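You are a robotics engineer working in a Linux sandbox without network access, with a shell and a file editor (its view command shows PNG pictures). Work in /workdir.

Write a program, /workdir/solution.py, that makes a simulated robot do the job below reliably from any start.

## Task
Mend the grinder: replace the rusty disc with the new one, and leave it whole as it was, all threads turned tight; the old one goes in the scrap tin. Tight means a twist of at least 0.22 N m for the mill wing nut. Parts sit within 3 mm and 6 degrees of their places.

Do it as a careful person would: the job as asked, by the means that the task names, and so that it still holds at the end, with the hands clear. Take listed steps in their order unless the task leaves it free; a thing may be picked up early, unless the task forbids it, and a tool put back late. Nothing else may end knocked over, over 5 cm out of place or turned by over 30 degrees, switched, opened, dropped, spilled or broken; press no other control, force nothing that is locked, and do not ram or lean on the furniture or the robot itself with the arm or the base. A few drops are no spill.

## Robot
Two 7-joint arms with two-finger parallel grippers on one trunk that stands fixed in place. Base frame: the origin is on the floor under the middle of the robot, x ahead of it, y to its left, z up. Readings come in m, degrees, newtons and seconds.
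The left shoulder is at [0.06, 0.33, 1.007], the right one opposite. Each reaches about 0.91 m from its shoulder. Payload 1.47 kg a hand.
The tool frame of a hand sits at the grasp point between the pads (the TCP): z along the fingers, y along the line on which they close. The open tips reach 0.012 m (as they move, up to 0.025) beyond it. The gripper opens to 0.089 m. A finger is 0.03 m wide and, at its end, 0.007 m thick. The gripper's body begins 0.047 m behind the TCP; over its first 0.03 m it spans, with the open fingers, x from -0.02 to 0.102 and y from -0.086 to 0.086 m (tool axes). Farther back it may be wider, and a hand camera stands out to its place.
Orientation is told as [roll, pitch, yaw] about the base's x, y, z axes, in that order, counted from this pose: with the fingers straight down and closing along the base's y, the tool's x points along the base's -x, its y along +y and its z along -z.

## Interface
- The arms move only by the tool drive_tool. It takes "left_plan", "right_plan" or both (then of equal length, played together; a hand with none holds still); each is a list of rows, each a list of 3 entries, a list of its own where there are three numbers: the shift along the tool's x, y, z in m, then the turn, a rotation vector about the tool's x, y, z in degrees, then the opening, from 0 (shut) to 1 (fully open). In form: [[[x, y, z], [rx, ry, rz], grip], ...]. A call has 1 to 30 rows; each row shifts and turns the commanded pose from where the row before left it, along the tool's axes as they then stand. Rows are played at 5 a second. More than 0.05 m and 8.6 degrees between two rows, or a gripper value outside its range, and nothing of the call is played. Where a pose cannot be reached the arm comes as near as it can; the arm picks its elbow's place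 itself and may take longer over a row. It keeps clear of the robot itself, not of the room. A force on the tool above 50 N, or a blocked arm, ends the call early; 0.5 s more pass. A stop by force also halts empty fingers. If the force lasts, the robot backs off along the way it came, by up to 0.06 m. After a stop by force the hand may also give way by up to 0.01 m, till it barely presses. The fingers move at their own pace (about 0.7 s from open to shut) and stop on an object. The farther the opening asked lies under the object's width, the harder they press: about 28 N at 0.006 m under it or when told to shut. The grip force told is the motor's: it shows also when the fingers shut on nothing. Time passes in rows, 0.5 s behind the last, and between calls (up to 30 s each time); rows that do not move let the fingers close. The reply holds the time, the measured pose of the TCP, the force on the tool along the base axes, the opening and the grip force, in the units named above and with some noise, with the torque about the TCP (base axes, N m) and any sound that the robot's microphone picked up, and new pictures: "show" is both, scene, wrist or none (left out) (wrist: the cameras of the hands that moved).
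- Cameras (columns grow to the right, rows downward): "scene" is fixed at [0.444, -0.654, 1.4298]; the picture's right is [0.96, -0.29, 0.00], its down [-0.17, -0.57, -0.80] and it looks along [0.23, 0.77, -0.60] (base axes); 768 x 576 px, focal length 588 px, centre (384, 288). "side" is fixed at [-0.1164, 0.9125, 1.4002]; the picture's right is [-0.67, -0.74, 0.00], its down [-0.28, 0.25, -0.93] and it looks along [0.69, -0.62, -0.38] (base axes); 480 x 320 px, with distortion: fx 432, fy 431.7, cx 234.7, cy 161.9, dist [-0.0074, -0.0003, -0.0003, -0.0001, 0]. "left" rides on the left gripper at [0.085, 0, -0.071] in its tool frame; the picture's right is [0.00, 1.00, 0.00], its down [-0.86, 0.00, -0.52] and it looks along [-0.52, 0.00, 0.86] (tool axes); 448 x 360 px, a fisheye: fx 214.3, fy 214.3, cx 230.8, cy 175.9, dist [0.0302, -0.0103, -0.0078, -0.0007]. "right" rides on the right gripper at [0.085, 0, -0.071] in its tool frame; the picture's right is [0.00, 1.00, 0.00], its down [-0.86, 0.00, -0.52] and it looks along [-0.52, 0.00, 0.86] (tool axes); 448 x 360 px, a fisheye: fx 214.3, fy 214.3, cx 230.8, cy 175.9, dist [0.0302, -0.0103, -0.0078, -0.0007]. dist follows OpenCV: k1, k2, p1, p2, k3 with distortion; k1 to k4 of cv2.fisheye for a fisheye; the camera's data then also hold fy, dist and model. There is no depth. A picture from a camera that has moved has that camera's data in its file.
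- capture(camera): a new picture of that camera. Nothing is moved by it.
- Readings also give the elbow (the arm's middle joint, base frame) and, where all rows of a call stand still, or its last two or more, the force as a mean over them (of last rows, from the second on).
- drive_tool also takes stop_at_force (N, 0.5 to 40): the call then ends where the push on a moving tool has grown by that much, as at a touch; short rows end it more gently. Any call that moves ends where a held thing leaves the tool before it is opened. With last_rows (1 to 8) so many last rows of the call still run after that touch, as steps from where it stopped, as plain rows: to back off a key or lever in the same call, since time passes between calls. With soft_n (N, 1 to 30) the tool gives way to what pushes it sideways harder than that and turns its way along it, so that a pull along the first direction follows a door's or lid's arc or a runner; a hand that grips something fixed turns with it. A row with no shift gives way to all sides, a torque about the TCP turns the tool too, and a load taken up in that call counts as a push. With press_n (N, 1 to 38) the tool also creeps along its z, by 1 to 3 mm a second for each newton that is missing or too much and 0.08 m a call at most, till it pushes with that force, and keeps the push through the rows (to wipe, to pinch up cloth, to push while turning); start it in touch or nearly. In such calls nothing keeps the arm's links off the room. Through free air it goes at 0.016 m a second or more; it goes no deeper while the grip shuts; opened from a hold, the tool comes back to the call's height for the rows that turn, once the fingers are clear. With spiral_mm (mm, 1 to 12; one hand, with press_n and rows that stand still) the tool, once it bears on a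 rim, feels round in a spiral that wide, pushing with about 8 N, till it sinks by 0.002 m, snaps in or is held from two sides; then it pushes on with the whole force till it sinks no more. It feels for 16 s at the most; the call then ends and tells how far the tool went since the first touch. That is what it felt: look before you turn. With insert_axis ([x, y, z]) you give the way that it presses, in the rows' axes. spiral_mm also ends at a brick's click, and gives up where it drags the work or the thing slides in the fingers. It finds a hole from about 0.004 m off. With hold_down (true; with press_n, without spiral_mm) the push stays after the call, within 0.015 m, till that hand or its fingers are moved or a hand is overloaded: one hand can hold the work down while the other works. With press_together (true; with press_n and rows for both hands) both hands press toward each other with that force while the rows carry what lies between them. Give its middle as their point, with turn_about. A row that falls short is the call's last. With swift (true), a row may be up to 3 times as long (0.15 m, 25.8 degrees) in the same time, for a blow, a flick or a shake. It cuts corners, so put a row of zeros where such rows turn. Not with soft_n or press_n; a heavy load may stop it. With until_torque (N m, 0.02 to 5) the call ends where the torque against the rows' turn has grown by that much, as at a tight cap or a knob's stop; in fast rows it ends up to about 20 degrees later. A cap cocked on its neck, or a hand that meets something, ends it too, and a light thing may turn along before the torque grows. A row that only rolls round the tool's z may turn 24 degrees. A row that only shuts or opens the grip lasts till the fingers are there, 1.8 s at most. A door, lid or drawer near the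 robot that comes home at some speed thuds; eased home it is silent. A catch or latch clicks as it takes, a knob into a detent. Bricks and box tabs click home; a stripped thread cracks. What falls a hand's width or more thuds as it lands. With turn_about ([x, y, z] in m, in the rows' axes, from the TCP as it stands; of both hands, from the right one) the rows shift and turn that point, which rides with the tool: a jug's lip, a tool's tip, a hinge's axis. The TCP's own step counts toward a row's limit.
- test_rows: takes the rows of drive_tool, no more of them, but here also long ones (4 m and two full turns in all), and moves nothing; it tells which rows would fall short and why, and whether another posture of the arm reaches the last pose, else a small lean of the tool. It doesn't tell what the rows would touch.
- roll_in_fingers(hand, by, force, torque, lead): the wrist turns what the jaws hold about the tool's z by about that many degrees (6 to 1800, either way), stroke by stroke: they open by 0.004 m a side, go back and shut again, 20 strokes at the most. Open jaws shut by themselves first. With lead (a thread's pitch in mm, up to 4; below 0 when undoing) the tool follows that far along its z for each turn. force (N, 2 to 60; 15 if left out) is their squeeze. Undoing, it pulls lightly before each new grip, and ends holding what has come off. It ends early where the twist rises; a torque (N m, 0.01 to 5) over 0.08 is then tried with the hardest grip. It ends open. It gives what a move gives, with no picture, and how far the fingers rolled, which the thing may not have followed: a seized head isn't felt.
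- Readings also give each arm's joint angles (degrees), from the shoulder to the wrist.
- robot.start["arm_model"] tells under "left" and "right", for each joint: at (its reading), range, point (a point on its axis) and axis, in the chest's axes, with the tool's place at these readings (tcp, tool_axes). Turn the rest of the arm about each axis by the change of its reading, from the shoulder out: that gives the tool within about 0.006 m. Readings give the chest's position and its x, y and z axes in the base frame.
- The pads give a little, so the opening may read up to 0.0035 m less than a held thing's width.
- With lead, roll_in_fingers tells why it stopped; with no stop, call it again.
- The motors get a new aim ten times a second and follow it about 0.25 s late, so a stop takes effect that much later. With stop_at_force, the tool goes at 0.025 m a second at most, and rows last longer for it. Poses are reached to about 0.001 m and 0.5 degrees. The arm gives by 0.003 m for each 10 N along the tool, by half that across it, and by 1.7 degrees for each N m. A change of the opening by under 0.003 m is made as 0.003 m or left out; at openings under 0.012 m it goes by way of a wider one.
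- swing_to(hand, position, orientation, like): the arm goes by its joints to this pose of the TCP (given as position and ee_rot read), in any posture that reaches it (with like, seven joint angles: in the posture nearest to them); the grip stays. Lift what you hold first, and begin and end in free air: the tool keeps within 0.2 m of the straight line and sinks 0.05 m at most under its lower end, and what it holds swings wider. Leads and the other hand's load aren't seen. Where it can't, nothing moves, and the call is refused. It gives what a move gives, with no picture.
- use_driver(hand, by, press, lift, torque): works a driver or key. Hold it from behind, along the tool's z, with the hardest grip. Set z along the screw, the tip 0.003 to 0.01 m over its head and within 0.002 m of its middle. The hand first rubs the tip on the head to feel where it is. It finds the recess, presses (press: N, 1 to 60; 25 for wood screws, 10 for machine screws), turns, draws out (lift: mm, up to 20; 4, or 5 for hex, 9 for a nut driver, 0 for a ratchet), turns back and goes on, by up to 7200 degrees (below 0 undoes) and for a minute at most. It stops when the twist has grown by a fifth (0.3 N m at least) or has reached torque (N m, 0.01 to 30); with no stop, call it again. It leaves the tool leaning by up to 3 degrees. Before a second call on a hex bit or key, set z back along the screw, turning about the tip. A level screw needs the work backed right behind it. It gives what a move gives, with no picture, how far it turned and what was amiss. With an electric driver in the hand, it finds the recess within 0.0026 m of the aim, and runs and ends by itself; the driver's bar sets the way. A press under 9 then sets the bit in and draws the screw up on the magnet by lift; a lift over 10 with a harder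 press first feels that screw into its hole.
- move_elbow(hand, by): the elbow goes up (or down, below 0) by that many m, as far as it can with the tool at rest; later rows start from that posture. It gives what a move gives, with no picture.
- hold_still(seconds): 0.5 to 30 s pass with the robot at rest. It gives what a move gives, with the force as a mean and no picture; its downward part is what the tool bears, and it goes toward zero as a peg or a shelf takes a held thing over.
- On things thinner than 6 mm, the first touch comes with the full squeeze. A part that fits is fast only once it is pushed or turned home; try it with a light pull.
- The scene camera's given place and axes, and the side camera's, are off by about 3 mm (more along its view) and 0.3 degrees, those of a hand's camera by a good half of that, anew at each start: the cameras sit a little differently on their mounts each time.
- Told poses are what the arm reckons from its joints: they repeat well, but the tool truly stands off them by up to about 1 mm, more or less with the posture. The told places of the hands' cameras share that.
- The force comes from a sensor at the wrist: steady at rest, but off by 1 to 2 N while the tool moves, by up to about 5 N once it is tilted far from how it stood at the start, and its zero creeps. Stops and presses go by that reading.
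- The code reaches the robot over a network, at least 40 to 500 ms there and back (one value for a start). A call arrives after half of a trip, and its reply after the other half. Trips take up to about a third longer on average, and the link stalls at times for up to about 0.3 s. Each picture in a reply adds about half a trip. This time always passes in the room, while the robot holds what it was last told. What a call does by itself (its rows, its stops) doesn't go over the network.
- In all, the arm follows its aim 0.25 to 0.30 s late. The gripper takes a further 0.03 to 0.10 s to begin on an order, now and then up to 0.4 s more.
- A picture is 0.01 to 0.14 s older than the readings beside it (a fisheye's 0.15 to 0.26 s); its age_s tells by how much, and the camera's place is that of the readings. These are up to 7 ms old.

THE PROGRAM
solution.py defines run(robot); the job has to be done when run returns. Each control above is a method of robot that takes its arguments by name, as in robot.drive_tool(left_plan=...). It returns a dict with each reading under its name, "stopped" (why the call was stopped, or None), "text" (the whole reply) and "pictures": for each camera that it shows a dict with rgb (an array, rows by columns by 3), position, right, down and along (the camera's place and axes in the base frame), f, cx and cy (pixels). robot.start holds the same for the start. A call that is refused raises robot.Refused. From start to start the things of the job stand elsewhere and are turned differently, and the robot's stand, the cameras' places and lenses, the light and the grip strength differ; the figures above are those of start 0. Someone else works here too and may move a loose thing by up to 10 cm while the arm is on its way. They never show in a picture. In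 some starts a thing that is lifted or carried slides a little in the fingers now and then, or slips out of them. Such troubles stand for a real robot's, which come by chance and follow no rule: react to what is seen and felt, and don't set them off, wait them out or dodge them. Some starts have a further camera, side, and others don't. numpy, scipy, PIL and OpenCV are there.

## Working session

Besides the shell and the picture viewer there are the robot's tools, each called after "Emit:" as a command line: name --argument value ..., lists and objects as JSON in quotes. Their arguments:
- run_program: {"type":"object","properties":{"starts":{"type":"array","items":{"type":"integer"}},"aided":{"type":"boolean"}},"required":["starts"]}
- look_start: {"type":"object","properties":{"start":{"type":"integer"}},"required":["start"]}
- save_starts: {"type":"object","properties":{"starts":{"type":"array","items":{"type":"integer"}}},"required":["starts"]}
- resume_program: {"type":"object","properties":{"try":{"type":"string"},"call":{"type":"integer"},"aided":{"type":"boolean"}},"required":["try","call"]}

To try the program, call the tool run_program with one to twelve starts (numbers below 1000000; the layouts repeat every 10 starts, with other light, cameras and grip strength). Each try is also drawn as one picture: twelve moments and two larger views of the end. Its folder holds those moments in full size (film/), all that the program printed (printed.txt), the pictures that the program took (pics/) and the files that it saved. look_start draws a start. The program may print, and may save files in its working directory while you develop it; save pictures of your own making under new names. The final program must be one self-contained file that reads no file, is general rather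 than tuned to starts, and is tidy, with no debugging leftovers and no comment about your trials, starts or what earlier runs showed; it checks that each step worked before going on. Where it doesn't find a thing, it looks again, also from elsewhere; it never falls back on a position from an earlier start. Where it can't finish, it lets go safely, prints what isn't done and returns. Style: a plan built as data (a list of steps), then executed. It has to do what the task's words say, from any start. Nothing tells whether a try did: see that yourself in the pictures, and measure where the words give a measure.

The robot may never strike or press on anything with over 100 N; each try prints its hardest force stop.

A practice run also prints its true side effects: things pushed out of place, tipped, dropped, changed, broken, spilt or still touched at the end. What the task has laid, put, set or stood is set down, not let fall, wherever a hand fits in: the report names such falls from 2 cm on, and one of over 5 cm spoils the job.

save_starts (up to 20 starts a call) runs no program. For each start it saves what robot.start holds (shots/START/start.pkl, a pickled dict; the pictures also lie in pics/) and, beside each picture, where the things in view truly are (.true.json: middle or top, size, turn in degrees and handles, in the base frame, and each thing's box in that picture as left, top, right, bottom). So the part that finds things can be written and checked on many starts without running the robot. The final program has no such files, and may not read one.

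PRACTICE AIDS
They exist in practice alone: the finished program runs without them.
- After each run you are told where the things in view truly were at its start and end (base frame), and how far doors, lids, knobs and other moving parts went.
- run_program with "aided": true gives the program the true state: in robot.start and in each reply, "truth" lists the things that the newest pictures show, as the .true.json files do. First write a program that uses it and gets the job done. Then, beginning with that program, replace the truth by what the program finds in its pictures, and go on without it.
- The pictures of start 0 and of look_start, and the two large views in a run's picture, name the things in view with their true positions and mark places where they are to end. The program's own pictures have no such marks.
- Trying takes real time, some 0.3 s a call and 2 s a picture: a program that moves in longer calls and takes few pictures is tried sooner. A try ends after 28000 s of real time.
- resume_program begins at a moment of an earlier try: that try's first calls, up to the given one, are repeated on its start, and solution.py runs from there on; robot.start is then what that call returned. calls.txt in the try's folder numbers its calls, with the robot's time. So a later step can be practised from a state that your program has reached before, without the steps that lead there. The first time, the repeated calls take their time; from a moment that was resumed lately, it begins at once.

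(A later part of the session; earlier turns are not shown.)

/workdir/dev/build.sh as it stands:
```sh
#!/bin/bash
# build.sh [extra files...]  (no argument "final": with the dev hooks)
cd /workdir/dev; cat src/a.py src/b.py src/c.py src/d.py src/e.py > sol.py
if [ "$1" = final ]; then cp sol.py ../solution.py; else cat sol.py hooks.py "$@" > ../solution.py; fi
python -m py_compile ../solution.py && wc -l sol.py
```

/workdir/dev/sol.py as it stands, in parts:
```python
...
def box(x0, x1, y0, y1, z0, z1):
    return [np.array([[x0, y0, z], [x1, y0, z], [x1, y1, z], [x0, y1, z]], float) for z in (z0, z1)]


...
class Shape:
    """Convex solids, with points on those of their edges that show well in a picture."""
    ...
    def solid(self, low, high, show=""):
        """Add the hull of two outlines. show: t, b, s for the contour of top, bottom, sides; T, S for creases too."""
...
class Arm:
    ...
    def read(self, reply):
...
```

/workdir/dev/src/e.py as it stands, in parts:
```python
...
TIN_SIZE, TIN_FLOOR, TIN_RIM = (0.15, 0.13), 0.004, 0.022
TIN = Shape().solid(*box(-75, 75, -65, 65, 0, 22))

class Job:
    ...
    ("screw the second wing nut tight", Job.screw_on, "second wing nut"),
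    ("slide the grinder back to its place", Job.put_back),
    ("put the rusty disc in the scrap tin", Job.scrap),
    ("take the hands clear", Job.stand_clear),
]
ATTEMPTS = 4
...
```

View /workdir/dev/m.png

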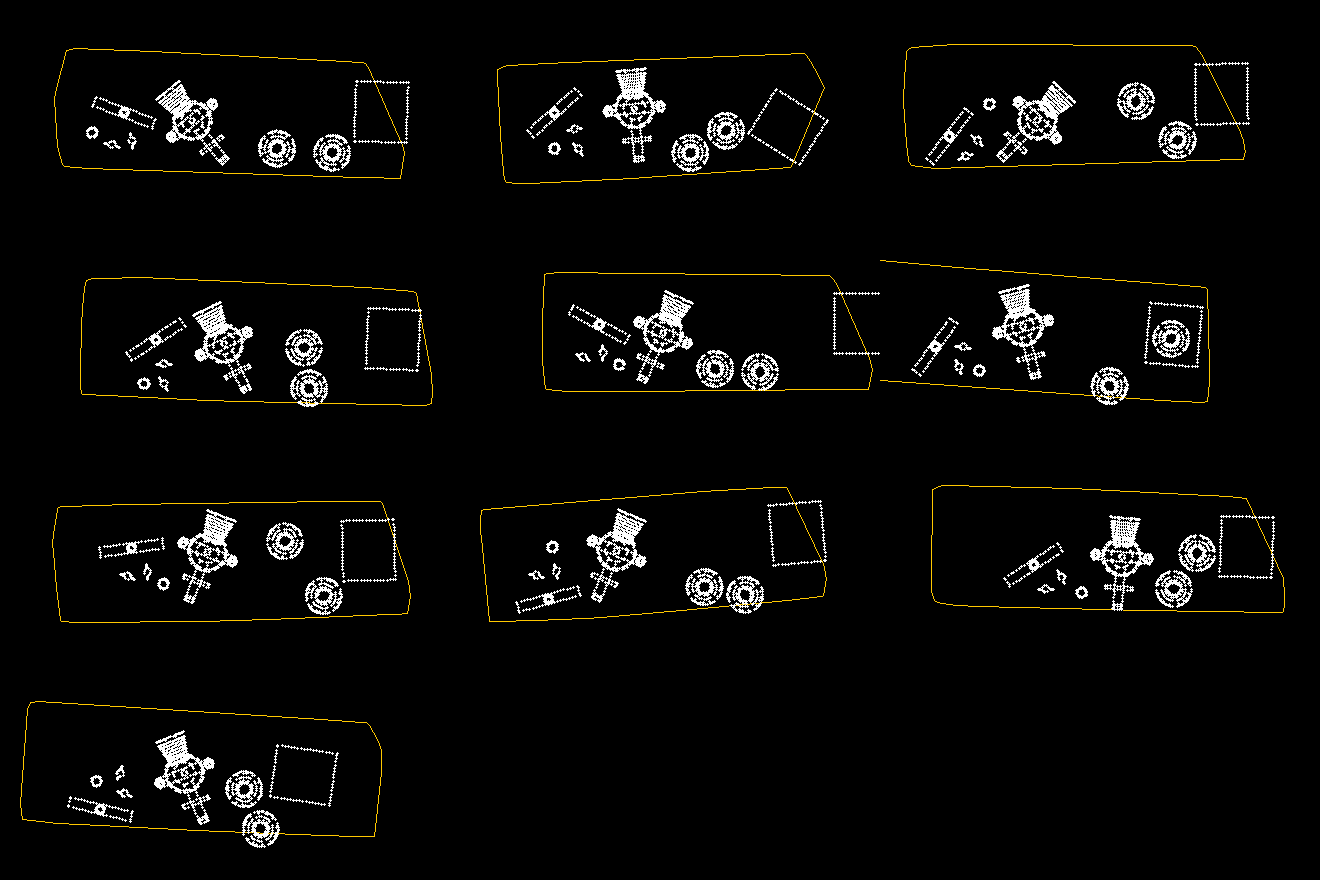

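```bash
cd /workdir/dev; python - <<'E'
s=open('src/e.py').read()
s=s.replace("TIN = Shape().solid(*box(-75, 75, -65, 65, 0, 22))","TIN = Shape().solid(*box(-75, 75, -65, 65, 0, 22)).solid(*box(-35, 35, -25, 25, 0, 4))")
s=s.replace('''    ("slide the grinder back to its place", Job.put_back),
    ("put the rusty disc in the scrap tin", Job.scrap),
''','''    ("put the rusty disc in the scrap tin", Job.scrap),
    ("slide the grinder back to its place", Job.put_back),
''')
open('src/e.py','w').write(s)
E
./build.sh
```

```text
1141 sol.py
```

Emit:
run_program --starts '[30,33,36,39]' --aided true

```text
start 30: the program crashed; ended at 363 s after 212 calls; force stops 2, the hardest at 69 N; side effects: mill worn is still touched; picture: runs/011_start30/film.png
truly, at the start (base frame, m): spare corn grinder middle [0.694, 0.257, 0.801], turned -51.0 degrees; fixed grinding ring middle [0.708, 0.268, 0.804], turned -51.0 degrees; new disc middle [0.628, 0.059, 0.74], turned 76.0 degrees; brass thrust cup middle [0.708, 0.268, 0.838], turned -51.0 degrees; red mill yoke middle [0.708, 0.268, 0.865], turned -51.0 degrees; mill wing nut middle [0.667, 0.319, 0.867], turned -51.0 degrees; mill wing nut middle [0.749, 0.216, 0.867], turned -51.0 degrees; rusty disc middle [0.708, 0.268, 0.819], turned -51.0 degrees; scrap tin top [0.72, -0.203, 0.734], turned -92.0 degrees
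truly, at the end (base frame, m): spare corn grinder middle [0.687, 0.258, 0.801], turned -51.0 degrees; fixed grinding ring middle [0.7, 0.27, 0.804], turned -51.0 degrees; new disc middle [0.628, 0.059, 0.74], turned 76.0 degrees; brass thrust cup middle [0.701, 0.27, 0.838], turned -42.0 degrees; red mill yoke middle [0.72, 0.43, 0.747], turned 69.0 degrees; mill wing nut middle [0.65, 0.42, 0.741], turned -12.0 degrees; mill wing nut middle [0.661, 0.469, 0.741], turned 22.0 degrees; rusty disc middle [0.701, 0.269, 0.819], turned -47.0 degrees; scrap tin top [0.72, -0.203, 0.734], turned -92.0 degrees; mill board middle [0.712, 0.143, 0.725], turned -92.0 degrees; corn mill leaflet middle [1.068, 0.173, 0.853], turned -89.0 degrees; lolly board middle [0.867, 0.093, 0.548], turned -90.0 degrees
take off the thrust cup: the thrust cup slipped out of the fingers
take off the thrust cup: the left arm met something on its way
take off the thrust cup: the left arm met something on its way
take off the thrust cup: the left arm fell short of its aim
Traceback (most recent call last):
  File "solution.py", line 1133, in run
    step(job, *arguments)
    ~~~~^^^^^^^^^^^^^^^^^
  File "solution.py", line 1193, in _step
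    try: f(job, *a)
         ~^^^^^^^^^
  File "solution.py", line 1003, in take_off
    self.pick(arm, part)
    ~~~~~~~~~^^^^^^^^^^^
  File "solution.py", line 833, in pick
    self.reach_for(arm, part)
    ~~~~~~~~~~~~~~^^^^^^^^^^^
  File "solution.py", line 793, in reach_for
    self.travel(arm, arm.drawn_in(raised(planned, 0.032)))
    ~~~~~~~~~~~^^^^^^^^^^^^^^^^^^^^^^^^^^^^^^^^^^^^^^^^^^^
  File "solution.py", line 735, in travel
    return arm.go(goal)
           ~~~~~~^^^^^^
  File "solution.py", line 532, in go
    if self.play(way[1:] + way[-1:]):
       ~~~~~~~~~^^^^^^^^^^^^^^^^^^^^
  File "solution.py", line 516, in play
    raise Setback(f"the {self.hand} arm fell short of its aim")
<run_path>.Setback: the left arm fell short of its aim

During handling of the above exception, another exception occurred:

Traceback (most recent call last):
  File "solution.py", line 1211, in run
    try: _run(_Robot(robot))
         ~~~~^^^^^^^^^^^^^^^
  File "solution.py", line 1137, in run
    job.recover()
    ~~~~~~~~~~~^^
  File "solution.py", line 1102, in recover
    self.let_go(arm)
    ~~~~~~~~~~~^^^^^
  File "solution.py", line 842, in let_go
    arm.go(arm.drawn_in(raised(arm.aim, 0.032)))
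    ~~~~~~^^^^^^^^^^^^^^^^^^^^^^^^^^^^^^^^^^^^^^
  File "solution.py", line 532, in go
    if self.play(way[1:] + way[-1:]):
       ~~~~~~~~~^^^^^^^^^^^^^^^^^^^^
  File "solution.py", line 516, in play
    raise Setback(f"the {self.hand} arm fell short of its aim")
<run_path>.Setback: the left arm fell short of its aim

start 33: the program ran to its end; ended at 769 s after 451 calls; force stops 0; side effects: none; picture: runs/011_start33/film.png
truly, at the start (base frame, m): spare corn grinder middle [0.723, 0.168, 0.801], turned -64.0 degrees; fixed grinding ring middle [0.738, 0.176, 0.804], turned -64.0 degrees; new disc middle [0.578, -0.026, 0.74], turned 106.0 degrees; brass thrust cup middle [0.738, 0.176, 0.838], turned -64.0 degrees; red mill yoke middle [0.738, 0.176, 0.865], turned -64.0 degrees; mill wing nut middle [0.709, 0.235, 0.867], turned -64.0 degrees; mill wing nut middle [0.768, 0.117, 0.867], turned -64.0 degrees; rusty disc middle [0.738, 0.176, 0.819], turned -64.0 degrees; scrap tin top [0.703, -0.248, 0.734], turned -92.0 degrees
truly, at the end (base frame, m): spare corn grinder middle [0.604, 0.208, 0.801], turned -140.0 degrees; fixed grinding ring middle [0.615, 0.195, 0.804], turned -140.0 degrees; new disc middle [0.616, 0.194, 0.819], turned 39.0 degrees; brass thrust cup middle [0.614, 0.194, 0.838], turned -109.0 degrees; red mill yoke middle [0.615, 0.194, 0.865], turned -140.0 degrees; mill wing nut middle [0.666, 0.236, 0.867], turned 171.0 degrees; mill wing nut middle [0.582, 0.364, 0.741], turned -13.0 degrees; rusty disc middle [0.681, -0.012, 0.74], turned -59.0 degrees; scrap tin top [0.703, -0.248, 0.734], turned -92.0 degrees; mill board middle [0.692, 0.097, 0.725], turned -92.0 degrees; scrap tin middle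 [0.703, -0.248, 0.741], turned -92.0 degrees
put on the yoke: the yoke slipped out of the fingers
screw the first wing nut tight: the fingers met something beside the first wing nut
screw the first wing nut tight: the first wing nut doesn't come tight
screw the first wing nut tight: the grinder is nowhere to be seen
screw the first wing nut tight: the grinder is nowhere to be seen
Not done: screw the first wing nut tight; screw the second wing nut tight; put the rusty disc in the scrap tin; slide the grinder back to its place; take the hands clear

start 36: the program ran to its end; ended at 870 s after 539 calls; force stops 0; side effects: none; picture: runs/011_start36/film.png
truly, at the start (base frame, m): spare corn grinder middle [0.704, 0.237, 0.801], turned -111.0 degrees; fixed grinding ring middle [0.72, 0.231, 0.804], turned -111.0 degrees; new disc middle [0.744, 0.036, 0.74], turned 157.0 degrees; brass thrust cup middle [0.72, 0.231, 0.838], turned -111.0 degrees; red mill yoke middle [0.72, 0.231, 0.865], turned -111.0 degrees; mill wing nut middle [0.744, 0.293, 0.867], turned -111.0 degrees; mill wing nut middle [0.696, 0.17, 0.867], turned -111.0 degrees; rusty disc middle [0.72, 0.231, 0.819], turned -111.0 degrees; scrap tin top [0.723, -0.183, 0.734], turned -89.0 degrees
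truly, at the end (base frame, m): spare corn grinder middle [0.73, 0.34, 0.801], turned 116.0 degrees; fixed grinding ring middle [0.715, 0.333, 0.804], turned 116.0 degrees; new disc middle [0.714, 0.333, 0.819], turned 56.0 degrees; brass thrust cup middle [0.714, 0.333, 0.838], turned 127.0 degrees; red mill yoke middle [0.714, 0.333, 0.865], turned -64.0 degrees; mill wing nut middle [0.743, 0.273, 0.867], turned 59.0 degrees; mill wing nut middle [0.662, 0.43, 0.741], turned -130.0 degrees; rusty disc middle [0.61, -0.059, 0.74], turned -125.0 degrees; scrap tin top [0.723, -0.183, 0.734], turned -89.0 degrees; scrap tin middle [0.723, -0.183, 0.741], turned -89.0 degrees; mill board middle [0.695, 0.162, 0.725], turned -89.0 degrees
screw the first wing nut tight: the first wing nut doesn't come tight
screw the first wing nut tight: the first wing nut doesn't come tight
screw the first wing nut tight: the grinder is nowhere to be seen
screw the first wing nut tight: the grinder is nowhere to be seen
Not done: screw the first wing nut tight; screw the second wing nut tight; put the rusty disc in the scrap tin; slide the grinder back to its place; take the hands clear

start 39: the program ran to its end; ended at 454 s after 272 calls; force stops 0; side effects: none; picture: runs/011_start39/film.png
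truly, at the start (base frame, m): spare corn grinder middle [0.727, 0.278, 0.801], turned -68.0 degrees; fixed grinding ring middle [0.744, 0.285, 0.804], turned -68.0 degrees; new disc middle [0.576, 0.098, 0.74], turned 75.0 degrees; brass thrust cup middle [0.744, 0.285, 0.838], turned -68.0 degrees; red mill yoke middle [0.744, 0.285, 0.865], turned -68.0 degrees; mill wing nut middle [0.719, 0.346, 0.867], turned -68.0 degrees; mill wing nut middle [0.768, 0.223, 0.867], turned -68.0 degrees; rusty disc middle [0.744, 0.285, 0.819], turned -68.0 degrees; scrap tin top [0.711, -0.015, 0.734], turned -7.0 degrees
truly, at the end (base frame, m): spare corn grinder middle [0.702, 0.282, 0.801], turned -68.0 degrees; fixed grinding ring middle [0.719, 0.289, 0.804], turned -68.0 degrees; new disc middle [0.576, 0.098, 0.74], turned 75.0 degrees; brass thrust cup middle [0.609, 0.429, 0.738], turned -19.0 degrees; red mill yoke middle [0.739, 0.448, 0.747], turned 100.0 degrees; mill wing nut middle [0.669, 0.439, 0.741], turned 49.0 degrees; mill wing nut middle [0.638, 0.479, 0.741], turned -36.0 degrees; rusty disc middle [0.706, -0.012, 0.744], turned -118.0 degrees; scrap tin top [0.711, -0.015, 0.734], turned -7.0 degrees; scrap tin middle [0.711, -0.015, 0.741], turned -7.0 degrees; mill board middle [0.718, 0.237, 0.725], turned -93.0 degrees
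take off the rusty disc: the rusty disc doesn't lie in the tin
take off the rusty disc: the rusty disc doesn't keep its place
take off the rusty disc: the rusty disc doesn't keep its place
take off the rusty disc: the rusty disc doesn't keep its place
Not done: take off the rusty disc; put on the new disc; put on the thrust cup; put on the yoke; screw the first wing nut tight; screw the second wing nut tight; put the rusty disc in the scrap tin; slide the grinder back to its place; take the hands clear
```

```bash
cd /workdir/runs; tail -1 011_start3*/log.txt | grep real; sed -n '/=== take off the thrust cup/,$p' 011_start30/log.txt | cut -c1-260 | head -34
```

```text
=== take off the thrust cup (t=321, call 181)
182 325s l play<go<travel n15 [700.1 270.7 889.3] y189 e[0.1 0.1 0.0][0.2 0.2 0.3] F[0.0 0.5 -0.2] T-0.01 w49.6 
183 LOOK 15 reach_for<pick<take_off
    fit fit_one<sight_grinder<reach_for B [700.1 270.2 730.3] y-50.7 t0.0 share 0.92 moved [0.1 -0.4 0.0] ERR [-0.9 0.2 0.8] y0.3 t0
    fit fit_one<sight_mounted<reach_for C [700.1 270.2 829.9] y-50.7 t0.0 share 0.84 moved [0.0 0.0 -0.4] ERR [-0.9 0.2 -0.1] y0.0 t0
184 326s l play<go<settle n2 [700.2 269.7 882.6] y189 e[0.1 -0.5 0.3][0.1 0.0 -0.1] F[0.1 0.2 -0.2] T0.01 w49.6 
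185 328s l play<settle<reach_for n2 [700.7 270.6 881.6] y189 e[0.6 0.1 -0.5][0.1 -0.1 -0.2] F[-0.1 0.3 -0.2] T0.01 w49.6 
186 329s l play<settle<reach_for n2 [699.1 270.2 882.4] y189 e[-0.4 0.1 -0.4][0.2 -0.2 -0.3] F[0.1 0.5 -0.1] T0.01 w49.6 
187 330s l play<settle<reach_for n2 [700.6 269.9 882.7] y189 e[0.1 -0.2 -0.0][-0.2 0.1 0.1] F[0.2 0.5 -0.3] T0.00 w49.6 
188 332s l play<feel<reach_for n7 [699.8 269.7 857.7] y189 e[-0.3 -0.5 0.4][-0.0 -0.1 -0.1] F[-0.2 0.6 -0.3] T0.01 w49.6 
189 333s l play<jaws<take_hold n1 [699.8 269.7 857.8] y189 e[-0.3 -0.5 0.5][-0.0 -0.1 -0.1] F[0.0 0.4 0.0] T0.01 w26.0 
190 334s l play<feel<lift n3 [699.8 270.3 868.7] y189 e[-0.3 0.1 0.4][-0.0 -0.1 -0.1] F[0.0 0.4 -0.6] T-0.01 w26.0 
191 336s l play<go<travel n14 [665.2 330.1 925.1] y180 e[65.4 -120.3 142.3][17.8 0.2 -0.0] F[-0.2 0.3 -0.4] T0.02 w0.0 stopped in row 5 (left hand): the held thing left the tool; the commanded pose is now the measured one
!!! Setback the thrust cup slipped out of the fingers
192 337s l play<jaws<let_go n1 [665.4 329.8 925.0] y180 e[0.2 -0.3 -0.1][0.1 -0.0 0.1] F[0.4 0.5 -0.5] T0.01 w50.0 
193 338s l play<go<let_go n2 [664.6 330.1 957.2] y180 e[-0.6 0.0 0.1][0.1 -0.0 0.1] F[0.2 0.3 -0.1] T0.01 w50.0 
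=== take off the thrust cup (t=338, call 193)
194 339s l play<go<travel n2 [666.0 330.6 957.2] y180 e[0.3 0.5 0.6][0.1 0.1 0.0] F[0.0 0.6 -0.4] T0.00 w50.0 
195 LOOK 16 reach_for<pick<take_off
    fit fit_one<sight_loose<reach_for C [667.4 320.0 730.3] y-179.7 t0.0 share 0.06 moved [-2.8 0.5 0.0] ERR [-33.6 51.0 -99.7] y0.0 t0
196 341s l play<go<travel n2 [665.1 330.2 924.4] y180 e[-0.6 0.1 -0.9][-0.1 0.0 0.0] F[0.5 0.5 -0.4] T0.02 w50.0 
197 LOOK 17 search<reach_for<pick
    fit fit_one<sight_loose<search C [668.3 323.6 730.3] y-179.4 t0.0 share 0.06 moved [2.6 -0.4 0.0] ERR [-32.7 54.6 -99.7] y-0.0 t0
198 344s l play<go<travel n9 [666.3 330.0 925.6] y280 e[0.6 -0.1 0.3][-0.1 0.1 0.0] F[0.0 0.6 -0.2] T0.00 w50.0 
199 LOOK 18 search<reach_for<pick
    fit fit_one<sight_loose<search C [658.3 329.1 730.3] y-179.9 t0.0 share 0.11 moved [-1.4 2.1 0.0] ERR [-42.7 60.1 -99.7] y-0.0 t0
200 347s l play<go<travel n13 [666.2 329.8 925.5] y80 e[0.5 -0.3 0.2][0.1 -0.1 0.0] F[-0.3 0.7 0.0] T0.01 w50.0 
201 LOOK 19 search<reach_for<pick
    fit fit_one<sight_loose<search C [665.7 333.1 730.3] y-179.7 t0.0 share 0.00 moved [0.0 0.0 0.0] ERR [-35.3 64.1 -99.7] y0.0 t0
202 351s l play<go<travel n14 [559.5 160.7 1030.2] y170 e[-0.5 0.7 0.2][-0.0 0.1 -0.2] F[0.0 1.3 0.0] T-0.08 w50.0 
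203 LOOK 20 search<reach_for<pick
    fit fit_one<sight_loose<search C [683.5 341.5 730.3] y-179.6 t0.0 share 1.00 moved [7.3 6.9 0.0] ERR [-17.5 72.5 -99.7] y0.0 t0
204 354s l play<go<travel n13 [690.7 341.2 827.7] y210 e[7.2 -0.3 38.4][-0.3 1.0 -0.7] F[-0.5 1.7 2.9] T0.02 w50.8 stopped in row 13 (left hand): the force on the tool passed its limit at 69 N (the readings are from after the stop); the commanded pose is now t
!!! Setback the left arm met something on its waytail: option used in invalid context -- 1
```

```bash
cd /workdir/runs; sed -n '/=== screw the first/,$p' 011_start36/log.txt | grep -v "jaws<stroke" | cut -c1-200 | sed -e 's/<screw_on<run//' | head -75
```

```text
=== screw the first wing nut tight (t=458, call 279)
280 462s l play<go<travel n15 [670.4 381.5 789.5] y169 e[-1.2 0.6 0.2][0.1 -0.4 0.3] F[0.2 0.0 -0.2] T0.00 w49.7 
281 LOOK 28 reach_for<pick<insert
    fit fit_one<sight_loose<reach_for N [671.3 380.5 730.3] y-11.8 t0.0 share 0.88 moved [-0.3 -0.4 0.0] ERR [0.3 -1.5 0.3] y-0.8 t0
282 463s l play<go<settle n2 [670.7 381.1 782.3] y168 e[-0.6 0.6 0.0][0.2 -0.0 -0.2] F[0.1 0.2 -0.1] T0.00 w49.7 
283 464s l play<settle<reach_for n2 [671.4 380.5 782.3] y168 e[-0.2 0.4 0.0][-0.0 -0.0 -0.0] F[0.1 -0.5 -0.2] T-0.01 w49.7 
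284 466s l play<feel<reach_for n7 [671.7 380.3 756.8] y168 e[0.4 -0.2 -0.5][-0.0 0.0 0.1] F[0.0 0.0 0.0] T0.00 w49.7 
285 468s l play<jaws<take_hold n1 [671.7 380.2 756.8] y168 e[0.4 -0.3 -0.5][-0.0 0.0 0.1] F[-0.1 0.1 0.0] T0.00 w16.7 
286 469s l play<feel<lift n2 [671.8 380.0 762.4] y168 e[0.5 -0.5 0.1][-0.0 0.1 0.1] F[0.0 -0.1 -0.4] T-0.01 w16.7 
287 472s l play<go<travel n15 [745.0 291.5 910.4] y249 e[0.1 -1.0 -0.4][-0.3 0.1 0.4] F[0.0 0.0 -0.7] T-0.01 w16.7 
288 LOOK 29 insert
    fit fit_one<sight_held<insert N [745.0 290.7 883.6] y-110.9 t0.0 share 0.90 moved [0.1 0.2 0.0] ERR [-0.0 -0.4 -0.4] y0.1 t1
    fit fit_one<sight_grinder<insert B [720.6 231.2 730.3] y-111.1 t0.0 share 0.88 moved [-0.3 0.6 0.0] ERR [-0.4 0.2 0.8] y-0.1 t0
289 474s l play<go<settle n2 [744.6 292.8 901.3] y249 e[0.2 -0.1 -0.5][0.2 0.0 0.4] F[0.1 -0.1 -0.4] T0.00 w16.7 
290 475s l play<feel<insert n4 [744.3 293.3 890.9] y248 e[-0.1 0.4 4.1][0.2 0.3 -0.2] F[0.5 0.1 0.3] T-0.03 w16.7 stopped in row 4 (left hand): the force on the tool changed by as much as was asked; t
291 476s l play<jaws<let_go n1 [744.3 293.3 890.9] y248 e[0.0 0.0 0.0][0.0 0.0 0.0] F[-0.3 0.0 -0.1] T0.00 w50.0 
292 478s l play<go<let_go n2 [744.4 293.4 923.5] y249 e[0.1 0.1 0.6][0.0 -0.2 -0.0] F[0.1 -0.1 -0.1] T0.00 w50.0 
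293 478s l play<go<travel n2 [744.7 292.7 915.2] y249 e[0.3 -0.0 -0.1][-0.3 0.1 -0.1] F[-0.1 0.2 -0.1] T0.00 w50.0 
294 LOOK 30 reach_for
    fit fit_one<sight_grinder<reach_for B [720.5 230.9 730.3] y-110.8 t0.0 share 0.84 moved [-0.1 -0.2 0.0] ERR [-0.5 -0.1 0.8] y0.2 t0
    fit fit_one<sight_mounted<reach_for N [744.3 292.4 863.8] y-110.5 t0.0 share 0.93 moved [0.4 -0.2 0.5] ERR [0.3 -0.6 -0.2] y-0.5 t0
295 480s l play<go<settle n2 [743.6 292.1 915.0] y250 e[-0.3 -0.5 -0.8][-0.0 -0.0 -0.1] F[-0.2 -0.2 0.1] T0.00 w50.0 
296 481s l play<settle<reach_for n2 [744.4 292.7 916.2] y250 e[0.3 -0.2 -0.1][-0.0 0.0 -0.2] F[0.1 0.0 -0.3] T0.00 w50.0 
297 482s l play<settle<reach_for n2 [744.4 292.7 915.9] y250 e[0.7 -0.1 0.0][0.0 -0.2 0.1] F[0.1 0.0 -0.1] T0.00 w50.0 
298 483s l play<settle<reach_for n2 [743.0 293.0 916.0] y250 e[-0.2 0.3 0.2][0.0 -0.1 -0.0] F[0.1 -0.1 0.1] T0.00 w50.0 
299 485s l play<feel<reach_for n7 [744.0 292.5 890.5] y250 e[0.1 -0.1 -0.3][-0.0 -0.0 -0.1] F[0.0 0.1 0.0] T-0.01 w50.0 
301 489s l play<stroke<screw_on n8 [744.4 292.6 890.1] y70 e[0.5 -0.0 -0.1][-0.0 -0.1 0.1] F[0.3 -0.1 0.2] T0.00 w16.7 
303 493s l play<go<stroke n10 [744.0 292.5 890.1] y249 e[0.0 -0.1 -0.1][-0.1 -0.1 -0.2] F[-0.1 0.1 -0.1] T-0.01 w50.0 
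305 496s l play<stroke<screw_on n8 [744.2 292.4 889.4] y70 e[0.2 -0.2 -0.1][-0.0 0.1 0.2] F[0.5 0.0 0.1] T0.02 w16.7 
307 500s l play<go<stroke n10 [743.7 292.2 888.6] y249 e[-0.3 -0.4 -0.9][-0.0 -0.1 -0.1] F[0.2 0.1 0.1] T-0.01 w50.0 
309 505s l play<stroke<screw_on n8 [744.2 292.8 888.5] y70 e[0.2 0.2 -0.4][0.0 0.1 0.2] F[1.2 0.5 -1.8] T-0.03 w16.7 
311 510s l play<go<stroke n10 [744.2 292.1 889.3] y249 e[0.1 -0.5 0.4][-0.2 0.1 -0.1] F[-0.1 0.0 0.0] T0.00 w50.0 
313 514s l play<stroke<screw_on n8 [744.4 292.8 888.6] y70 e[0.3 0.2 0.3][0.1 0.0 0.3] F[-0.3 1.8 0.0] T-0.02 w16.7 
315 518s l play<go<stroke n11 [744.3 292.6 888.2] y250 e[0.2 -0.2 -0.1][0.0 -0.3 0.3] F[0.0 0.0 -0.3] T-0.01 w50.0 
317 522s l play<stroke<screw_on n9 [744.0 292.4 887.7] y69 e[-0.1 -0.4 0.0][-0.1 0.1 0.1] F[-0.2 0.1 2.2] T0.03 w16.7 
319 525s l play<go<stroke n10 [744.2 292.6 887.0] y250 e[0.1 -0.2 -0.7][0.1 0.3 -0.1] F[-0.2 0.1 -0.2] T-0.01 w50.0 
321 531s l play<stroke<screw_on n9 [744.0 292.5 886.4] y70 e[-0.1 -0.3 -0.6][0.0 0.1 -0.0] F[-0.2 -0.1 -0.8] T-0.04 w16.7 
323 536s l play<go<stroke n11 [743.7 292.2 887.0] y250 e[-0.4 -0.6 -0.0][0.2 -0.1 0.0] F[0.0 -0.1 -0.2] T-0.01 w50.0 
325 540s l play<stroke<screw_on n9 [744.2 293.1 886.3] y70 e[0.1 0.3 -0.1][0.1 0.0 0.0] F[0.6 0.2 0.0] T0.02 w16.7 
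327 544s l play<go<stroke n11 [743.9 292.2 886.5] y250 e[-0.2 -0.6 0.1][0.1 -0.1 0.0] F[0.0 0.2 -0.2] T-0.01 w50.0 
329 549s l play<stroke<screw_on n9 [744.1 292.9 886.0] y70 e[-0.0 0.1 0.2][0.0 0.1 -0.0] F[0.5 0.2 2.3] T-0.01 w16.7 
331 553s l play<go<stroke n11 [743.7 292.6 885.1] y250 e[-0.5 -0.3 -0.7][-0.1 -0.1 -0.2] F[-0.1 0.2 -0.2] T0.00 w50.0 
333 557s l play<stroke<screw_on n8 [744.0 293.0 884.7] y70 e[-0.2 0.1 -0.5][0.1 0.1 0.2] F[0.9 0.1 -2.0] T-0.04 w16.7 
335 562s l play<go<stroke n11 [744.4 292.2 885.4] y250 e[0.1 -0.7 0.2][0.1 -0.2 0.1] F[0.1 0.2 0.0] T-0.01 w50.0 
337 566s l play<stroke<screw_on n9 [744.2 292.7 884.9] y70 e[-0.1 -0.2 0.4][-0.0 0.2 0.2] F[-1.0 0.0 1.6] T0.02 w16.7 
339 570s l play<go<stroke n10 [743.9 292.4 885.0] y250 e[-0.3 -0.5 0.5][0.2 0.1 0.1] F[-0.1 0.2 0.0] T-0.01 w50.0 
341 574s l play<stroke<screw_on n9 [744.0 292.8 884.3] y69 e[-0.2 -0.1 0.4][-0.3 0.3 -0.0] F[-0.2 0.1 2.4] T0.00 w16.7 
343 578s l play<go<stroke n10 [743.7 292.5 883.9] y249 e[-0.4 -0.4 -0.0][0.0 -0.3 0.1] F[-0.1 0.2 0.1] T-0.01 w50.0 
345 582s l play<stroke<screw_on n9 [744.1 292.9 883.5] y69 e[-0.0 0.0 0.2][-0.3 0.3 0.1] F[0.1 -0.1 2.3] T0.08 w16.7 
347 585s l play<go<stroke n10 [743.9 292.6 882.6] y249 e[-0.3 -0.3 -0.7][0.0 0.0 0.0] F[-0.4 0.2 0.1] T-0.01 w50.0 
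349 588s l play<stroke<screw_on n9 [743.8 292.5 882.5] y221 e[-0.4 -0.4 -0.2][152.2 0.1 0.1] F[0.3 -0.7 0.0] T-0.09 w16.7 stopped in row 3 (left hand): the torque grew by the amount asked; the command
350 590s l play<stroke<screw_on n30 [743.9 292.6 882.5] y207 e[-0.3 -0.2 -0.5][72.5 0.0 0.1] F[0.5 0.4 0.0] T-0.21 w15.9 stopped in row 7 (left hand): the torque grew by the amount asked; the commande
351 591s l play n3 [743.9 292.6 882.5] y207 e[0.0 0.0 0.0][0.2 -0.0 0.0] F[-1.4 0.1 0.6] T-0.15 w15.9 
352 592s l play<stroke<screw_on n8 [743.8 292.6 882.5] y205 e[-0.4 -0.2 -0.2][177.9 0.0 0.1] F[-0.8 0.4 -0.2] T-0.18 w16.7 stopped in row 2 (left hand): the torque grew by the amount asked; the comman
353 593s l play<stroke<screw_on n30 [744.0 292.6 882.4] y194 e[-0.1 -0.3 -0.6][76.2 0.1 0.1] F[0.1 0.3 -0.1] T0.05 w15.9 stopped in row 6 (left hand): the torque grew by the amount asked; the commande
354 595s l play n3 [744.0 292.6 882.5] y194 e[0.0 0.0 0.1][0.2 -0.0 0.0] F[1.3 0.2 -0.2] T0.10 w15.9 
355 596s l play<stroke<screw_on n30 [744.0 292.7 882.4] y193 e[-0.2 -0.2 -0.6][89.0 0.1 0.1] F[0.0 0.3 -0.2] T-0.10 w15.7 stopped in row 2 (left hand): the torque grew by the amount asked; the command
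356 597s l play n3 [744.0 292.7 882.4] y193 e[0.0 0.0 0.0][0.2 -0.0 0.0] F[-0.1 0.1 0.0] T0.00 w15.9 
357 598s l play<stroke<screw_on n8 [743.9 292.7 882.5] y192 e[-0.3 -0.2 -0.2][178.6 0.1 0.0] F[-0.7 0.6 0.0] T-0.20 w16.5 stopped in row 2 (left hand): the torque grew by the amount asked; the command
358 599s l play<stroke<screw_on n30 [744.0 292.7 882.4] y182 e[-0.1 -0.3 -0.6][77.3 0.2 0.0] F[-0.4 -0.1 0.1] T0.07 w15.9 stopped in row 6 (left hand): the torque grew by the amount asked; the command
359 601s l play n3 [744.0 292.7 882.4] y182 e[0.0 0.0 0.0][0.2 -0.0 0.0] F[0.9 -0.1 0.1] T0.15 w15.9 
360 602s l play<stroke<screw_on n30 [744.1 292.7 882.4] y182 e[0.0 -0.3 -0.6][89.5 0.2 0.0] F[-0.6 0.0 0.2] T0.11 w15.9 stopped in row 2 (left hand): the torque grew by the amount asked; the commanded
361 603s l play n3 [744.1 292.7 882.5] y182 e[0.0 0.0 0.1][0.2 -0.0 0.0] F[1.2 0.1 0.1] T0.19 w15.9 
362 604s l play<stroke<screw_on n30 [744.1 292.6 882.5] y182 e[0.1 -0.4 -0.5][89.7 0.2 0.0] F[0.2 0.2 -0.1] T0.05 w15.9 stopped in row 2 (left hand): the torque grew by the amount asked; the commanded
363 605s l play n3 [744.1 292.6 882.5] y182 e[0.0 0.0 0.0][0.2 -0.0 0.0] F[1.4 -0.2 -0.1] T0.16 w15.9 
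364 606s l play<stroke<screw_on n30 [744.1 292.6 882.5] y182 e[0.1 -0.4 -0.5][89.8 0.2 0.0] F[0.0 0.1 0.0] T0.00 w15.9 stopped in row 2 (left hand): the torque grew by the amount asked; the commanded 
365 607s l play n3 [744.1 292.6 882.5] y182 e[0.0 0.0 0.0][0.2 -0.0 0.0] F[0.9 -0.2 -0.1] T0.12 w15.9 
366 608s l play<stroke<screw_on n30 [744.2 292.6 882.5] y181 e[0.2 -0.4 -0.5][89.5 0.2 0.0] F[0.0 0.1 0.1] T0.05 w15.9 stopped in row 2 (left hand): the torque grew by the amount asked; the commanded 
367 609s l play n3 [744.2 292.6 882.5] y182 e[0.0 0.0 0.0][0.2 -0.0 0.0] F[-0.5 -0.2 0.7] T0.16 w15.9 
368 610s l play<stroke<screw_on n30 [744.2 292.6 882.5] y181 e[0.2 -0.4 -0.5][89.6 0.2 0.0] F[-0.1 0.2 -0.1] T0.06 w15.9 stopped in row 2 (left hand): the torque grew by the amount asked; the commande
369 611s l play n3 [744.2 292.6 882.5] y181 e[0.0 0.0 0.0][0.2 0.0 -0.1] F[1.3 0.0 -0.2] T0.14 w15.9 
370 612s l play<stroke<screw_on n30 [744.2 292.6 882.5] y181 e[0.2 -0.5 -0.5][89.5 0.2 -0.1] F[-0.6 0.2 0.4] T0.12 w15.9 stopped in row 2 (left hand): the torque grew by the amount asked; the commande
371 614s l play n3 [744.2 292.6 882.5] y181 e[0.0 0.0 0.0][0.2 0.0 0.0] F[-0.2 0.0 0.6] T0.21 w15.9 
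372 614s l play<stroke<screw_on n30 [744.2 292.6 882.5] y181 e[0.3 -0.5 -0.5][89.7 0.2 -0.1] F[-0.3 0.1 0.1] T0.09 w15.9 stopped in row 2 (left hand): the torque grew by the amount asked; the commande
373 616s l play n3 [744.2 292.6 882.5] y181 e[0.0 0.0 0.0][0.2 -0.0 0.1] F[-1.7 0.0 1.2] T0.12 w15.9 
```

```bash
cd /workdir/runs; sed -n '/=== put on the new/,/=== screw the first/p' 011_start33/log.txt | grep -v "jaws<\|settle" | cut -c1-215 | sed -e 's/<put_on//; s/fit fit_one<//; s/play<//; s/stopped in row/ST/; s/(left hand): the//' | head -64; sed -n '/=== screw the first/,$p' 011_start33/log.txt | grep -B7 -m1 '!!!' | cut -c1-200
```

```text
=== put on the new disc (t=364, call 212)
213 368s l go<travel n15 [579.1 -23.8 798.0] y195 e[0.1 0.1 -0.3][0.1 -0.0 -0.3] F[0.1 -0.7 -0.3] T-0.02 w49.6 
214 LOOK 21 reach_for<pick<insert
    sight_loose<reach_for D [577.4 -25.8 728.6] y165.6 t0.0 share 0.78 moved [-0.1 -0.5 0.0] ERR [-0.6 0.2 -0.9] y-0.4 t0
216 372s l feel<reach_for n7 [577.6 -26.3 764.9] y195 e[0.2 -0.5 -0.7][-0.2 -0.0 -0.3] F[-0.1 -0.7 -0.3] T-0.02 w49.6 
218 374s l feel<lift n2 [578.0 -25.9 769.6] y195 e[0.6 -0.1 -1.0][-0.2 -0.0 -0.3] F[-0.3 -0.3 -3.0] T-0.03 w28.0 
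219 378s l go<travel n15 [691.9 188.3 881.5] y206 e[0.8 -0.4 -1.3][-0.1 -0.2 -0.1] F[0.0 -0.6 -3.0] T-0.03 w28.0 
220 LOOK 22 insert<run
    sight_held<insert D [691.4 188.0 845.2] y176.3 t0.7 share 0.87 moved [0.5 0.3 0.1] ERR [-0.5 0.2 -1.3] y-0.7 t0
    sight_grinder<insert B [691.6 189.6 728.6] y-63.3 t0.0 share 0.83 moved [0.5 -0.4 0.0] ERR [-1.4 0.6 -0.9] y-0.3 t0
225 384s l feel<insert n9 [691.0 189.7 852.7] y206 e[0.2 0.4 13.0][-0.3 -0.0 0.0] F[1.5 -0.9 -3.4] T-0.02 w28.0 ST 8  force on the tool changed by as much as was asked; the commanded
226 393s l insert n3 [690.3 189.9 843.5] y206 e[-0.7 0.2 -9.2][-0.5 0.0 -0.3] F[0.3 -0.9 -0.6] T-0.05 w28.0 ST 3 (left hand): it sank and bears again, or is held from two sides; the commanded
228 396s l go<let_go n2 [690.2 191.0 875.6] y206 e[-0.1 1.1 0.1][0.0 0.0 0.0] F[-0.3 -0.6 -0.5] T-0.02 w49.6 
229 LOOK 23 confirm_seated<run
    sight_grinder<confirm_seated B [690.8 189.2 728.6] y-63.4 t0.0 share 0.84 moved [0.7 -0.4 0.0] ERR [-0.2 0.2 -0.9] y-0.4 t0
    sight_mounted<confirm_seated D [690.6 189.6 808.5] y-63.1 t0.0 share 0.77 moved [-0.2 0.3 -0.1] ERR [-0.4 -0.4 -0.0] y0.9 t0
=== put on the thrust cup (t=396, call 229)
230 399s l go<travel n14 [620.8 399.0 786.9] y215 e[-0.2 0.9 -0.7][0.0 0.1 0.1] F[-0.7 -0.6 -0.2] T-0.03 w49.6 
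231 LOOK 24 reach_for<pick<insert
    sight_loose<reach_for C [620.6 398.4 728.6] y-144.6 t0.0 share 0.88 moved [-0.4 0.3 0.0] ERR [-1.4 0.4 -1.4] y0.0 t0
233 403s l feel<reach_for n7 [620.1 398.0 755.5] y216 e[-0.5 -0.4 -0.1][0.3 0.1 -0.0] F[-0.3 -0.6 0.0] T-0.02 w49.6 
235 405s l feel<lift n2 [620.2 397.9 760.2] y216 e[-0.4 -0.5 -0.4][0.3 0.1 -0.0] F[-0.3 -0.9 -1.2] T-0.02 w26.0 
236 409s l go<travel n15 [691.8 188.7 873.4] y207 e[1.5 -0.3 0.0][0.4 -0.0 -0.1] F[-0.1 -0.5 -0.8] T-0.02 w26.0 
237 LOOK 25 insert<run
    sight_held<insert C [691.9 188.6 846.5] y-153.0 t0.4 share 0.89 moved [0.5 0.2 -0.0] ERR [-1.1 -0.3 -1.5] y0.0 t0
    sight_grinder<insert B [690.0 189.3 728.6] y-63.4 t0.0 share 0.90 moved [0.7 0.1 0.0] ERR [-1.0 0.3 -0.9] y-0.4 t0
242 415s l feel<insert n4 [689.2 188.3 855.1] y206 e[0.2 -0.6 3.7][-0.1 -0.1 -0.0] F[-0.3 -0.5 -0.2] T-0.01 w26.0 ST 4  force on the tool changed by as much as was asked; the command
244 417s l go<let_go n2 [689.3 188.7 886.9] y206 e[0.1 0.4 -0.2][-0.0 0.0 0.0] F[0.1 -0.7 -0.4] T-0.02 w50.0 
245 LOOK 26 confirm_seated<run
    sight_grinder<confirm_seated B [690.3 189.1 728.6] y-63.3 t0.0 share 0.86 moved [0.2 -0.1 0.0] ERR [-0.7 0.1 -0.9] y-0.3 t0
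    sight_mounted<confirm_seated C [690.2 189.0 828.8] y-63.3 t0.0 share 0.83 moved [-0.0 -0.1 0.2] ERR [0.2 1.0 -1.2] y-0.0 t0
=== put on the yoke (t=417, call 245)
246 421s l go<travel n15 [699.7 359.2 787.0] y273 e[-0.7 0.9 0.4][-0.1 0.0 0.0] F[-0.1 -0.9 -0.3] T-0.02 w50.0 
247 LOOK 27 reach_for<pick<insert
    sight_loose<reach_for Y [700.4 357.8 728.6] y-87.2 t0.0 share 0.96 moved [0.0 -0.5 0.0] ERR [-1.6 -0.2 -1.4] y-0.2 t0
252 427s l feel<reach_for n7 [700.8 358.3 753.7] y273 e[0.4 0.5 -0.9][-0.1 0.0 0.0] F[0.0 -0.6 -0.4] T-0.02 w50.0 
254 430s l feel<lift n2 [700.2 358.3 758.8] y273 e[-0.2 0.5 -0.8][-0.1 0.0 0.0] F[0.0 -0.6 -2.2] T-0.01 w24.0 
255 432s l go<travel n19 [700.0 358.1 922.9] y239 e[9.5 169.5 14.9][121.9 -0.2 0.3] F[0.2 -0.6 -0.5] T-0.01 w0.0 ST 7  held thing left the tool; the commanded pose is now the measure
!!! Setback the yoke slipped out of the fingers
257 434s l go<let_go n2 [699.9 358.2 955.4] y239 e[-0.1 0.1 0.5][0.1 0.1 -0.1] F[-0.3 -0.6 -0.2] T-0.02 w50.0 
=== put on the yoke (t=434, call 257)
258 435s l go<travel n2 [699.4 358.2 954.7] y239 e[-0.2 0.5 -0.8][0.1 -0.2 0.3] F[-0.3 -0.6 -0.3] T-0.01 w50.0 
259 LOOK 28 reach_for<pick<insert
    sight_loose<reach_for Y [698.9 359.2 728.6] y-114.1 t0.0 share 0.16 moved [0.8 -1.6 0.0] ERR [0.9 0.2 -1.4] y-25.1 t0
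    sight_loose<reach_for Y [697.2 359.0 728.6] y91.2 t0.0 share 0.94 moved [-0.6 0.4 0.0] ERR [-0.8 -0.0 -1.4] y0.2 t0
260 438s l go<travel n11 [697.5 358.9 786.5] y271 e[0.3 -0.1 -0.1][-0.1 -0.2 -0.1] F[-0.2 -0.8 -0.1] T-0.02 w50.0 
261 LOOK 29 reach_for<pick<insert
    sight_loose<reach_for Y [697.1 358.1 728.6] y91.1 t0.0 share 0.94 moved [-0.1 0.6 0.0] ERR [-0.9 -0.9 -1.4] y0.1 t0
266 445s l feel<reach_for n7 [697.2 358.0 754.6] y271 e[0.1 -0.1 0.0][-0.0 -0.1 -0.1] F[0.1 -0.8 -0.3] T-0.01 w50.0 
268 447s l feel<lift n2 [697.5 357.4 759.0] y271 e[0.4 -0.7 -0.6][-0.0 -0.2 -0.1] F[-0.2 -0.8 -2.0] T-0.02 w24.0 
269 452s l go<travel n19 [691.2 188.5 908.9] y117 e[1.0 -0.7 0.2][0.1 -0.1 -0.2] F[0.0 -0.7 -1.9] T-0.01 w24.0 
270 LOOK 30 insert<run
    sight_held<insert Y [691.2 187.2 882.2] y116.8 t0.2 share 0.88 moved [0.6 -1.3 -0.1] ERR [-0.7 0.3 -1.8] y-0.2 t0
    sight_grinder<insert B [690.3 189.0 728.6] y-63.5 t0.0 share 0.92 moved [0.0 -0.2 0.0] ERR [-0.7 -0.0 -0.9] y-0.5 t0
274 458s l feel<insert n8 [690.6 190.2 873.7] y117 e[1.0 -0.2 4.9][0.4 0.1 0.1] F[0.2 -0.5 0.0] T-0.03 w24.0 ST 8  force on the tool changed by as much as was asked; the commanded po
276 460s l go<let_go n2 [690.1 190.0 906.4] y117 e[-0.5 -0.2 0.7][0.0 0.0 -0.1] F[0.0 -0.7 0.3] T-0.01 w49.6 
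277 LOOK 31 confirm_seated<run
    sight_grinder<confirm_seated B [689.3 188.7 728.6] y-63.5 t0.0 share 0.90 moved [0.5 -0.3 0.0] ERR [-1.7 -0.3 -0.9] y-0.5 t0
    sight_mounted<confirm_seated Y [689.5 188.9 846.8] y-63.2 t0.0 share 0.96 moved [0.3 0.2 0.2] ERR [-1.5 -0.1 -1.2] y-0.2 t0
=== screw the first wing nut tight (t=460, call 277)
=== screw the first wing nut tight (t=460, call 277)
278 464s l play<go<travel n17 [641.1 337.5 786.5] y250 e[-0.4 -0.2 -1.1][-0.3 0.0 0.1] F[0.0 -0.4 -0.4] T-0.02 w49.6 
279 LOOK 32 reach_for<pick<insert
    fit fit_one<sight_loose<reach_for N [641.7 336.9 728.6] y69.9 t0.0 share 0.87 moved [0.2 0.7 0.0] ERR [-0.3 -0.1 -1.4] y-0.1 t0
280 466s l play<go<settle n2 [641.9 336.9 780.7] y250 e[0.2 0.0 0.1][-0.1 0.0 0.1] F[-0.2 -0.5 -0.4] T-0.02 w49.6 
281 467s l play<settle<reach_for n2 [641.8 336.8 780.7] y250 e[0.2 -0.1 0.2][-0.2 0.1 0.2] F[-0.2 -0.5 -0.4] T-0.02 w49.6 
282 469s l play<feel<reach_for n7 [642.4 336.2 763.5] y250 e[0.7 -0.7 7.9][-0.1 -0.1 0.0] F[0.0 -0.7 -0.3] T-0.01 w49.6 stopped in row 7 (left hand): the force on the tool changed by as much as was as
!!! Setback the fingers met something beside the first wing nut
```

```bash
cd /workdir/runs; sed -n '/=== take off the rusty/,$p' 011_start39/log.txt | grep -v "jaws<\|settle" | cut -c1-190 | sed -e 's/fit fit_one<//; s/play<//; s/stopped in row/ST/; s/(left hand): the//' | sed -n 7,26p; grep -h "feel<measure" 011_start3*/log.txt | cut -c1-130;  grep -h "fit measure" 011_start3*/log.txt; grep -h "^mount" 011_start3*/log.txt; grep === 011_start36/log.txt | head -12
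```

```text
197 357s l feel<lift n9 [719.2 289.3 880.2] y202 e[-0.0 -0.1 1.6][-0.2 0.1 0.0] F[0.2 0.0 -2.9] T-0.01 w28.1 
198 361s l go<travel n15 [701.7 -7.7 833.5] y152 e[-1.0 -0.4 0.9][-0.1 -0.0 -0.1] F[-0.3 0.5 -3.3] T-0.01 w28.1 
199 LOOK 19 scrap<take_off_old_disc<run
    sight_held<scrap D [703.7 -7.8 796.8] y122.1 t2.6 share 0.57 moved [0.1 -0.2 0.0] ERR [0.3 0.4 1.3] y0.1 t3
200 363s l go<scrap n2 [703.7 -10.8 805.8] y152 e[-0.5 0.0 1.3][-0.0 -0.0 -0.1] F[0.1 -0.1 -2.6] T-0.01 w28.1 
201 366s l feel<scrap n10 [704.2 -11.2 774.4] y152 e[-0.0 -0.4 7.9][0.1 -0.1 -0.0] F[0.0 0.2 -2.7] T-0.01 w28.1 ST 10  force on the tool changed by as much a
203 368s l go<let_go n2 [703.9 -11.2 806.9] y152 e[-0.3 0.0 0.5][0.0 0.0 0.0] F[-0.1 0.2 -0.7] T-0.01 w49.6 
204 LOOK 20 scrap<take_off_old_disc<run
    sight_loose<scrap D [704.4 -12.0 730.6] y126.4 t0.0 share 0.43 moved [-0.9 -0.6 0.0] ERR [-1.6 0.0 -2.9] y4.4 t0
    sight_loose<scrap D [705.4 -10.9 730.6] y121.6 t0.0 share 0.47 moved [-0.1 -0.1 0.0] ERR [-0.6 1.1 -2.9] y-0.4 t0
!!! Setback the rusty disc doesn't lie in the tin
206 371s l go<let_go n2 [704.2 -10.9 838.6] y152 e[0.1 0.3 0.0][0.0 0.0 0.0] F[-0.2 0.5 -0.8] T-0.01 w49.6 
=== take off the rusty disc (t=371, call 206)
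207 372s l go<travel n2 [706.6 -12.5 806.4] y152 e[-0.2 0.3 0.2][0.1 -0.1 -0.0] F[0.2 0.4 -0.5] T-0.01 w49.6 
208 LOOK 21 reach_for<pick<take_off_old_disc
    sight_loose<reach_for D [704.2 -11.9 730.6] y128.3 t0.0 share 0.40 moved [0.4 -0.6 0.0] ERR [-1.8 0.1 -2.9] y6.3 t0
    sight_loose<reach_for D [704.2 -11.9 730.6] y-173.1 t0.0 share 0.40 moved [0.2 -1.5 0.0] ERR [-1.8 0.1 -2.9] y4.9 t0
209 375s l go<travel n7 [674.8 4.6 925.6] y152 e[0.3 0.3 0.0][-0.1 0.1 -0.2] F[0.2 -0.1 -0.5] T-0.01 w49.6 
210 LOOK 22 search<reach_for<pick
    sight_loose<search D [705.6 -11.4 730.6] y122.4 t0.0 share 0.99 moved [0.3 -0.1 0.0] ERR [-0.4 0.6 -2.9] y0.4 t0
11 22s l play<feel<measure n14 [707.5 268.9 906.5] y274 e[-0.0 0.2 7.4][-0.1 0.1 0.2] F[0.3 0.2 0.3] T0.00 w0.0 stopped in row 12 
11 21s l play<feel<measure n15 [737.6 175.7 904.8] y267 e[-0.2 -0.1 8.9][-0.1 -0.0 -0.1] F[0.3 -0.3 0.4] T0.00 w0.0 stopped in row
11 21s l play<feel<measure n15 [720.1 230.2 906.5] y271 e[-0.3 -0.0 9.2][0.0 0.0 0.0] F[-0.3 -0.1 0.8] T0.01 w0.0 stopped in row 1
11 23s l play<feel<measure n15 [744.4 285.2 906.8] y276 e[0.6 0.1 8.3][-0.1 0.0 0.0] F[-0.2 0.0 0.0] T0.00 w0.0 stopped in row 12 
    fit measure<run<run B [707.5 268.7 731.9] y-51.2 t0.0 share 0.86 moved [-1.3 -0.2 0.3] ERR [-0.5 0.7 2.4] y-0.2 t0
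    fit measure<run<run B [737.8 175.8 728.7] y-63.9 t0.0 share 0.87 moved [-0.2 -2.0 -0.6] ERR [-0.2 -0.2 -0.8] y0.1 t0
    fit measure<run<run B [720.4 230.2 730.1] y-111.4 t0.0 share 0.88 moved [1.6 0.8 0.1] ERR [0.4 -0.8 0.6] y-0.4 t0
    fit measure<run<run B [743.8 285.1 731.3] y-68.4 t0.0 share 0.88 moved [-1.2 -0.9 -0.2] ERR [-0.2 0.1 1.8] y-0.4 t0
mount [-1.16  0.29  1.6  -0.    0.03 -0.01] real 979
mount [ 1.04  1.6   0.07 -0.15 -0.18 -0.03] real 1995
mount [ 1.88 -1.41 -0.22 -0.11 -0.12  0.01] real 2358
mount [-0.56  0.64  0.75 -0.12 -0.12 -0.02] real 1040
=== find the grinder, the new disc and the scrap tin (t=0, call 0)
=== measure the grinder (t=7, call 3)
=== bring the grinder within reach (t=22, call 12)
=== take off the first wing nut (t=22, call 12)
=== take off the second wing nut (t=168, call 97)
=== take off the yoke (t=324, call 182)
=== take off the thrust cup (t=343, call 196)
=== take off the rusty disc (t=365, call 212)
=== put on the new disc (t=385, call 225)
=== put on the thrust cup (t=410, call 244)
=== put on the yoke (t=432, call 260)
=== screw the first wing nut tight (t=458, call 279)
```

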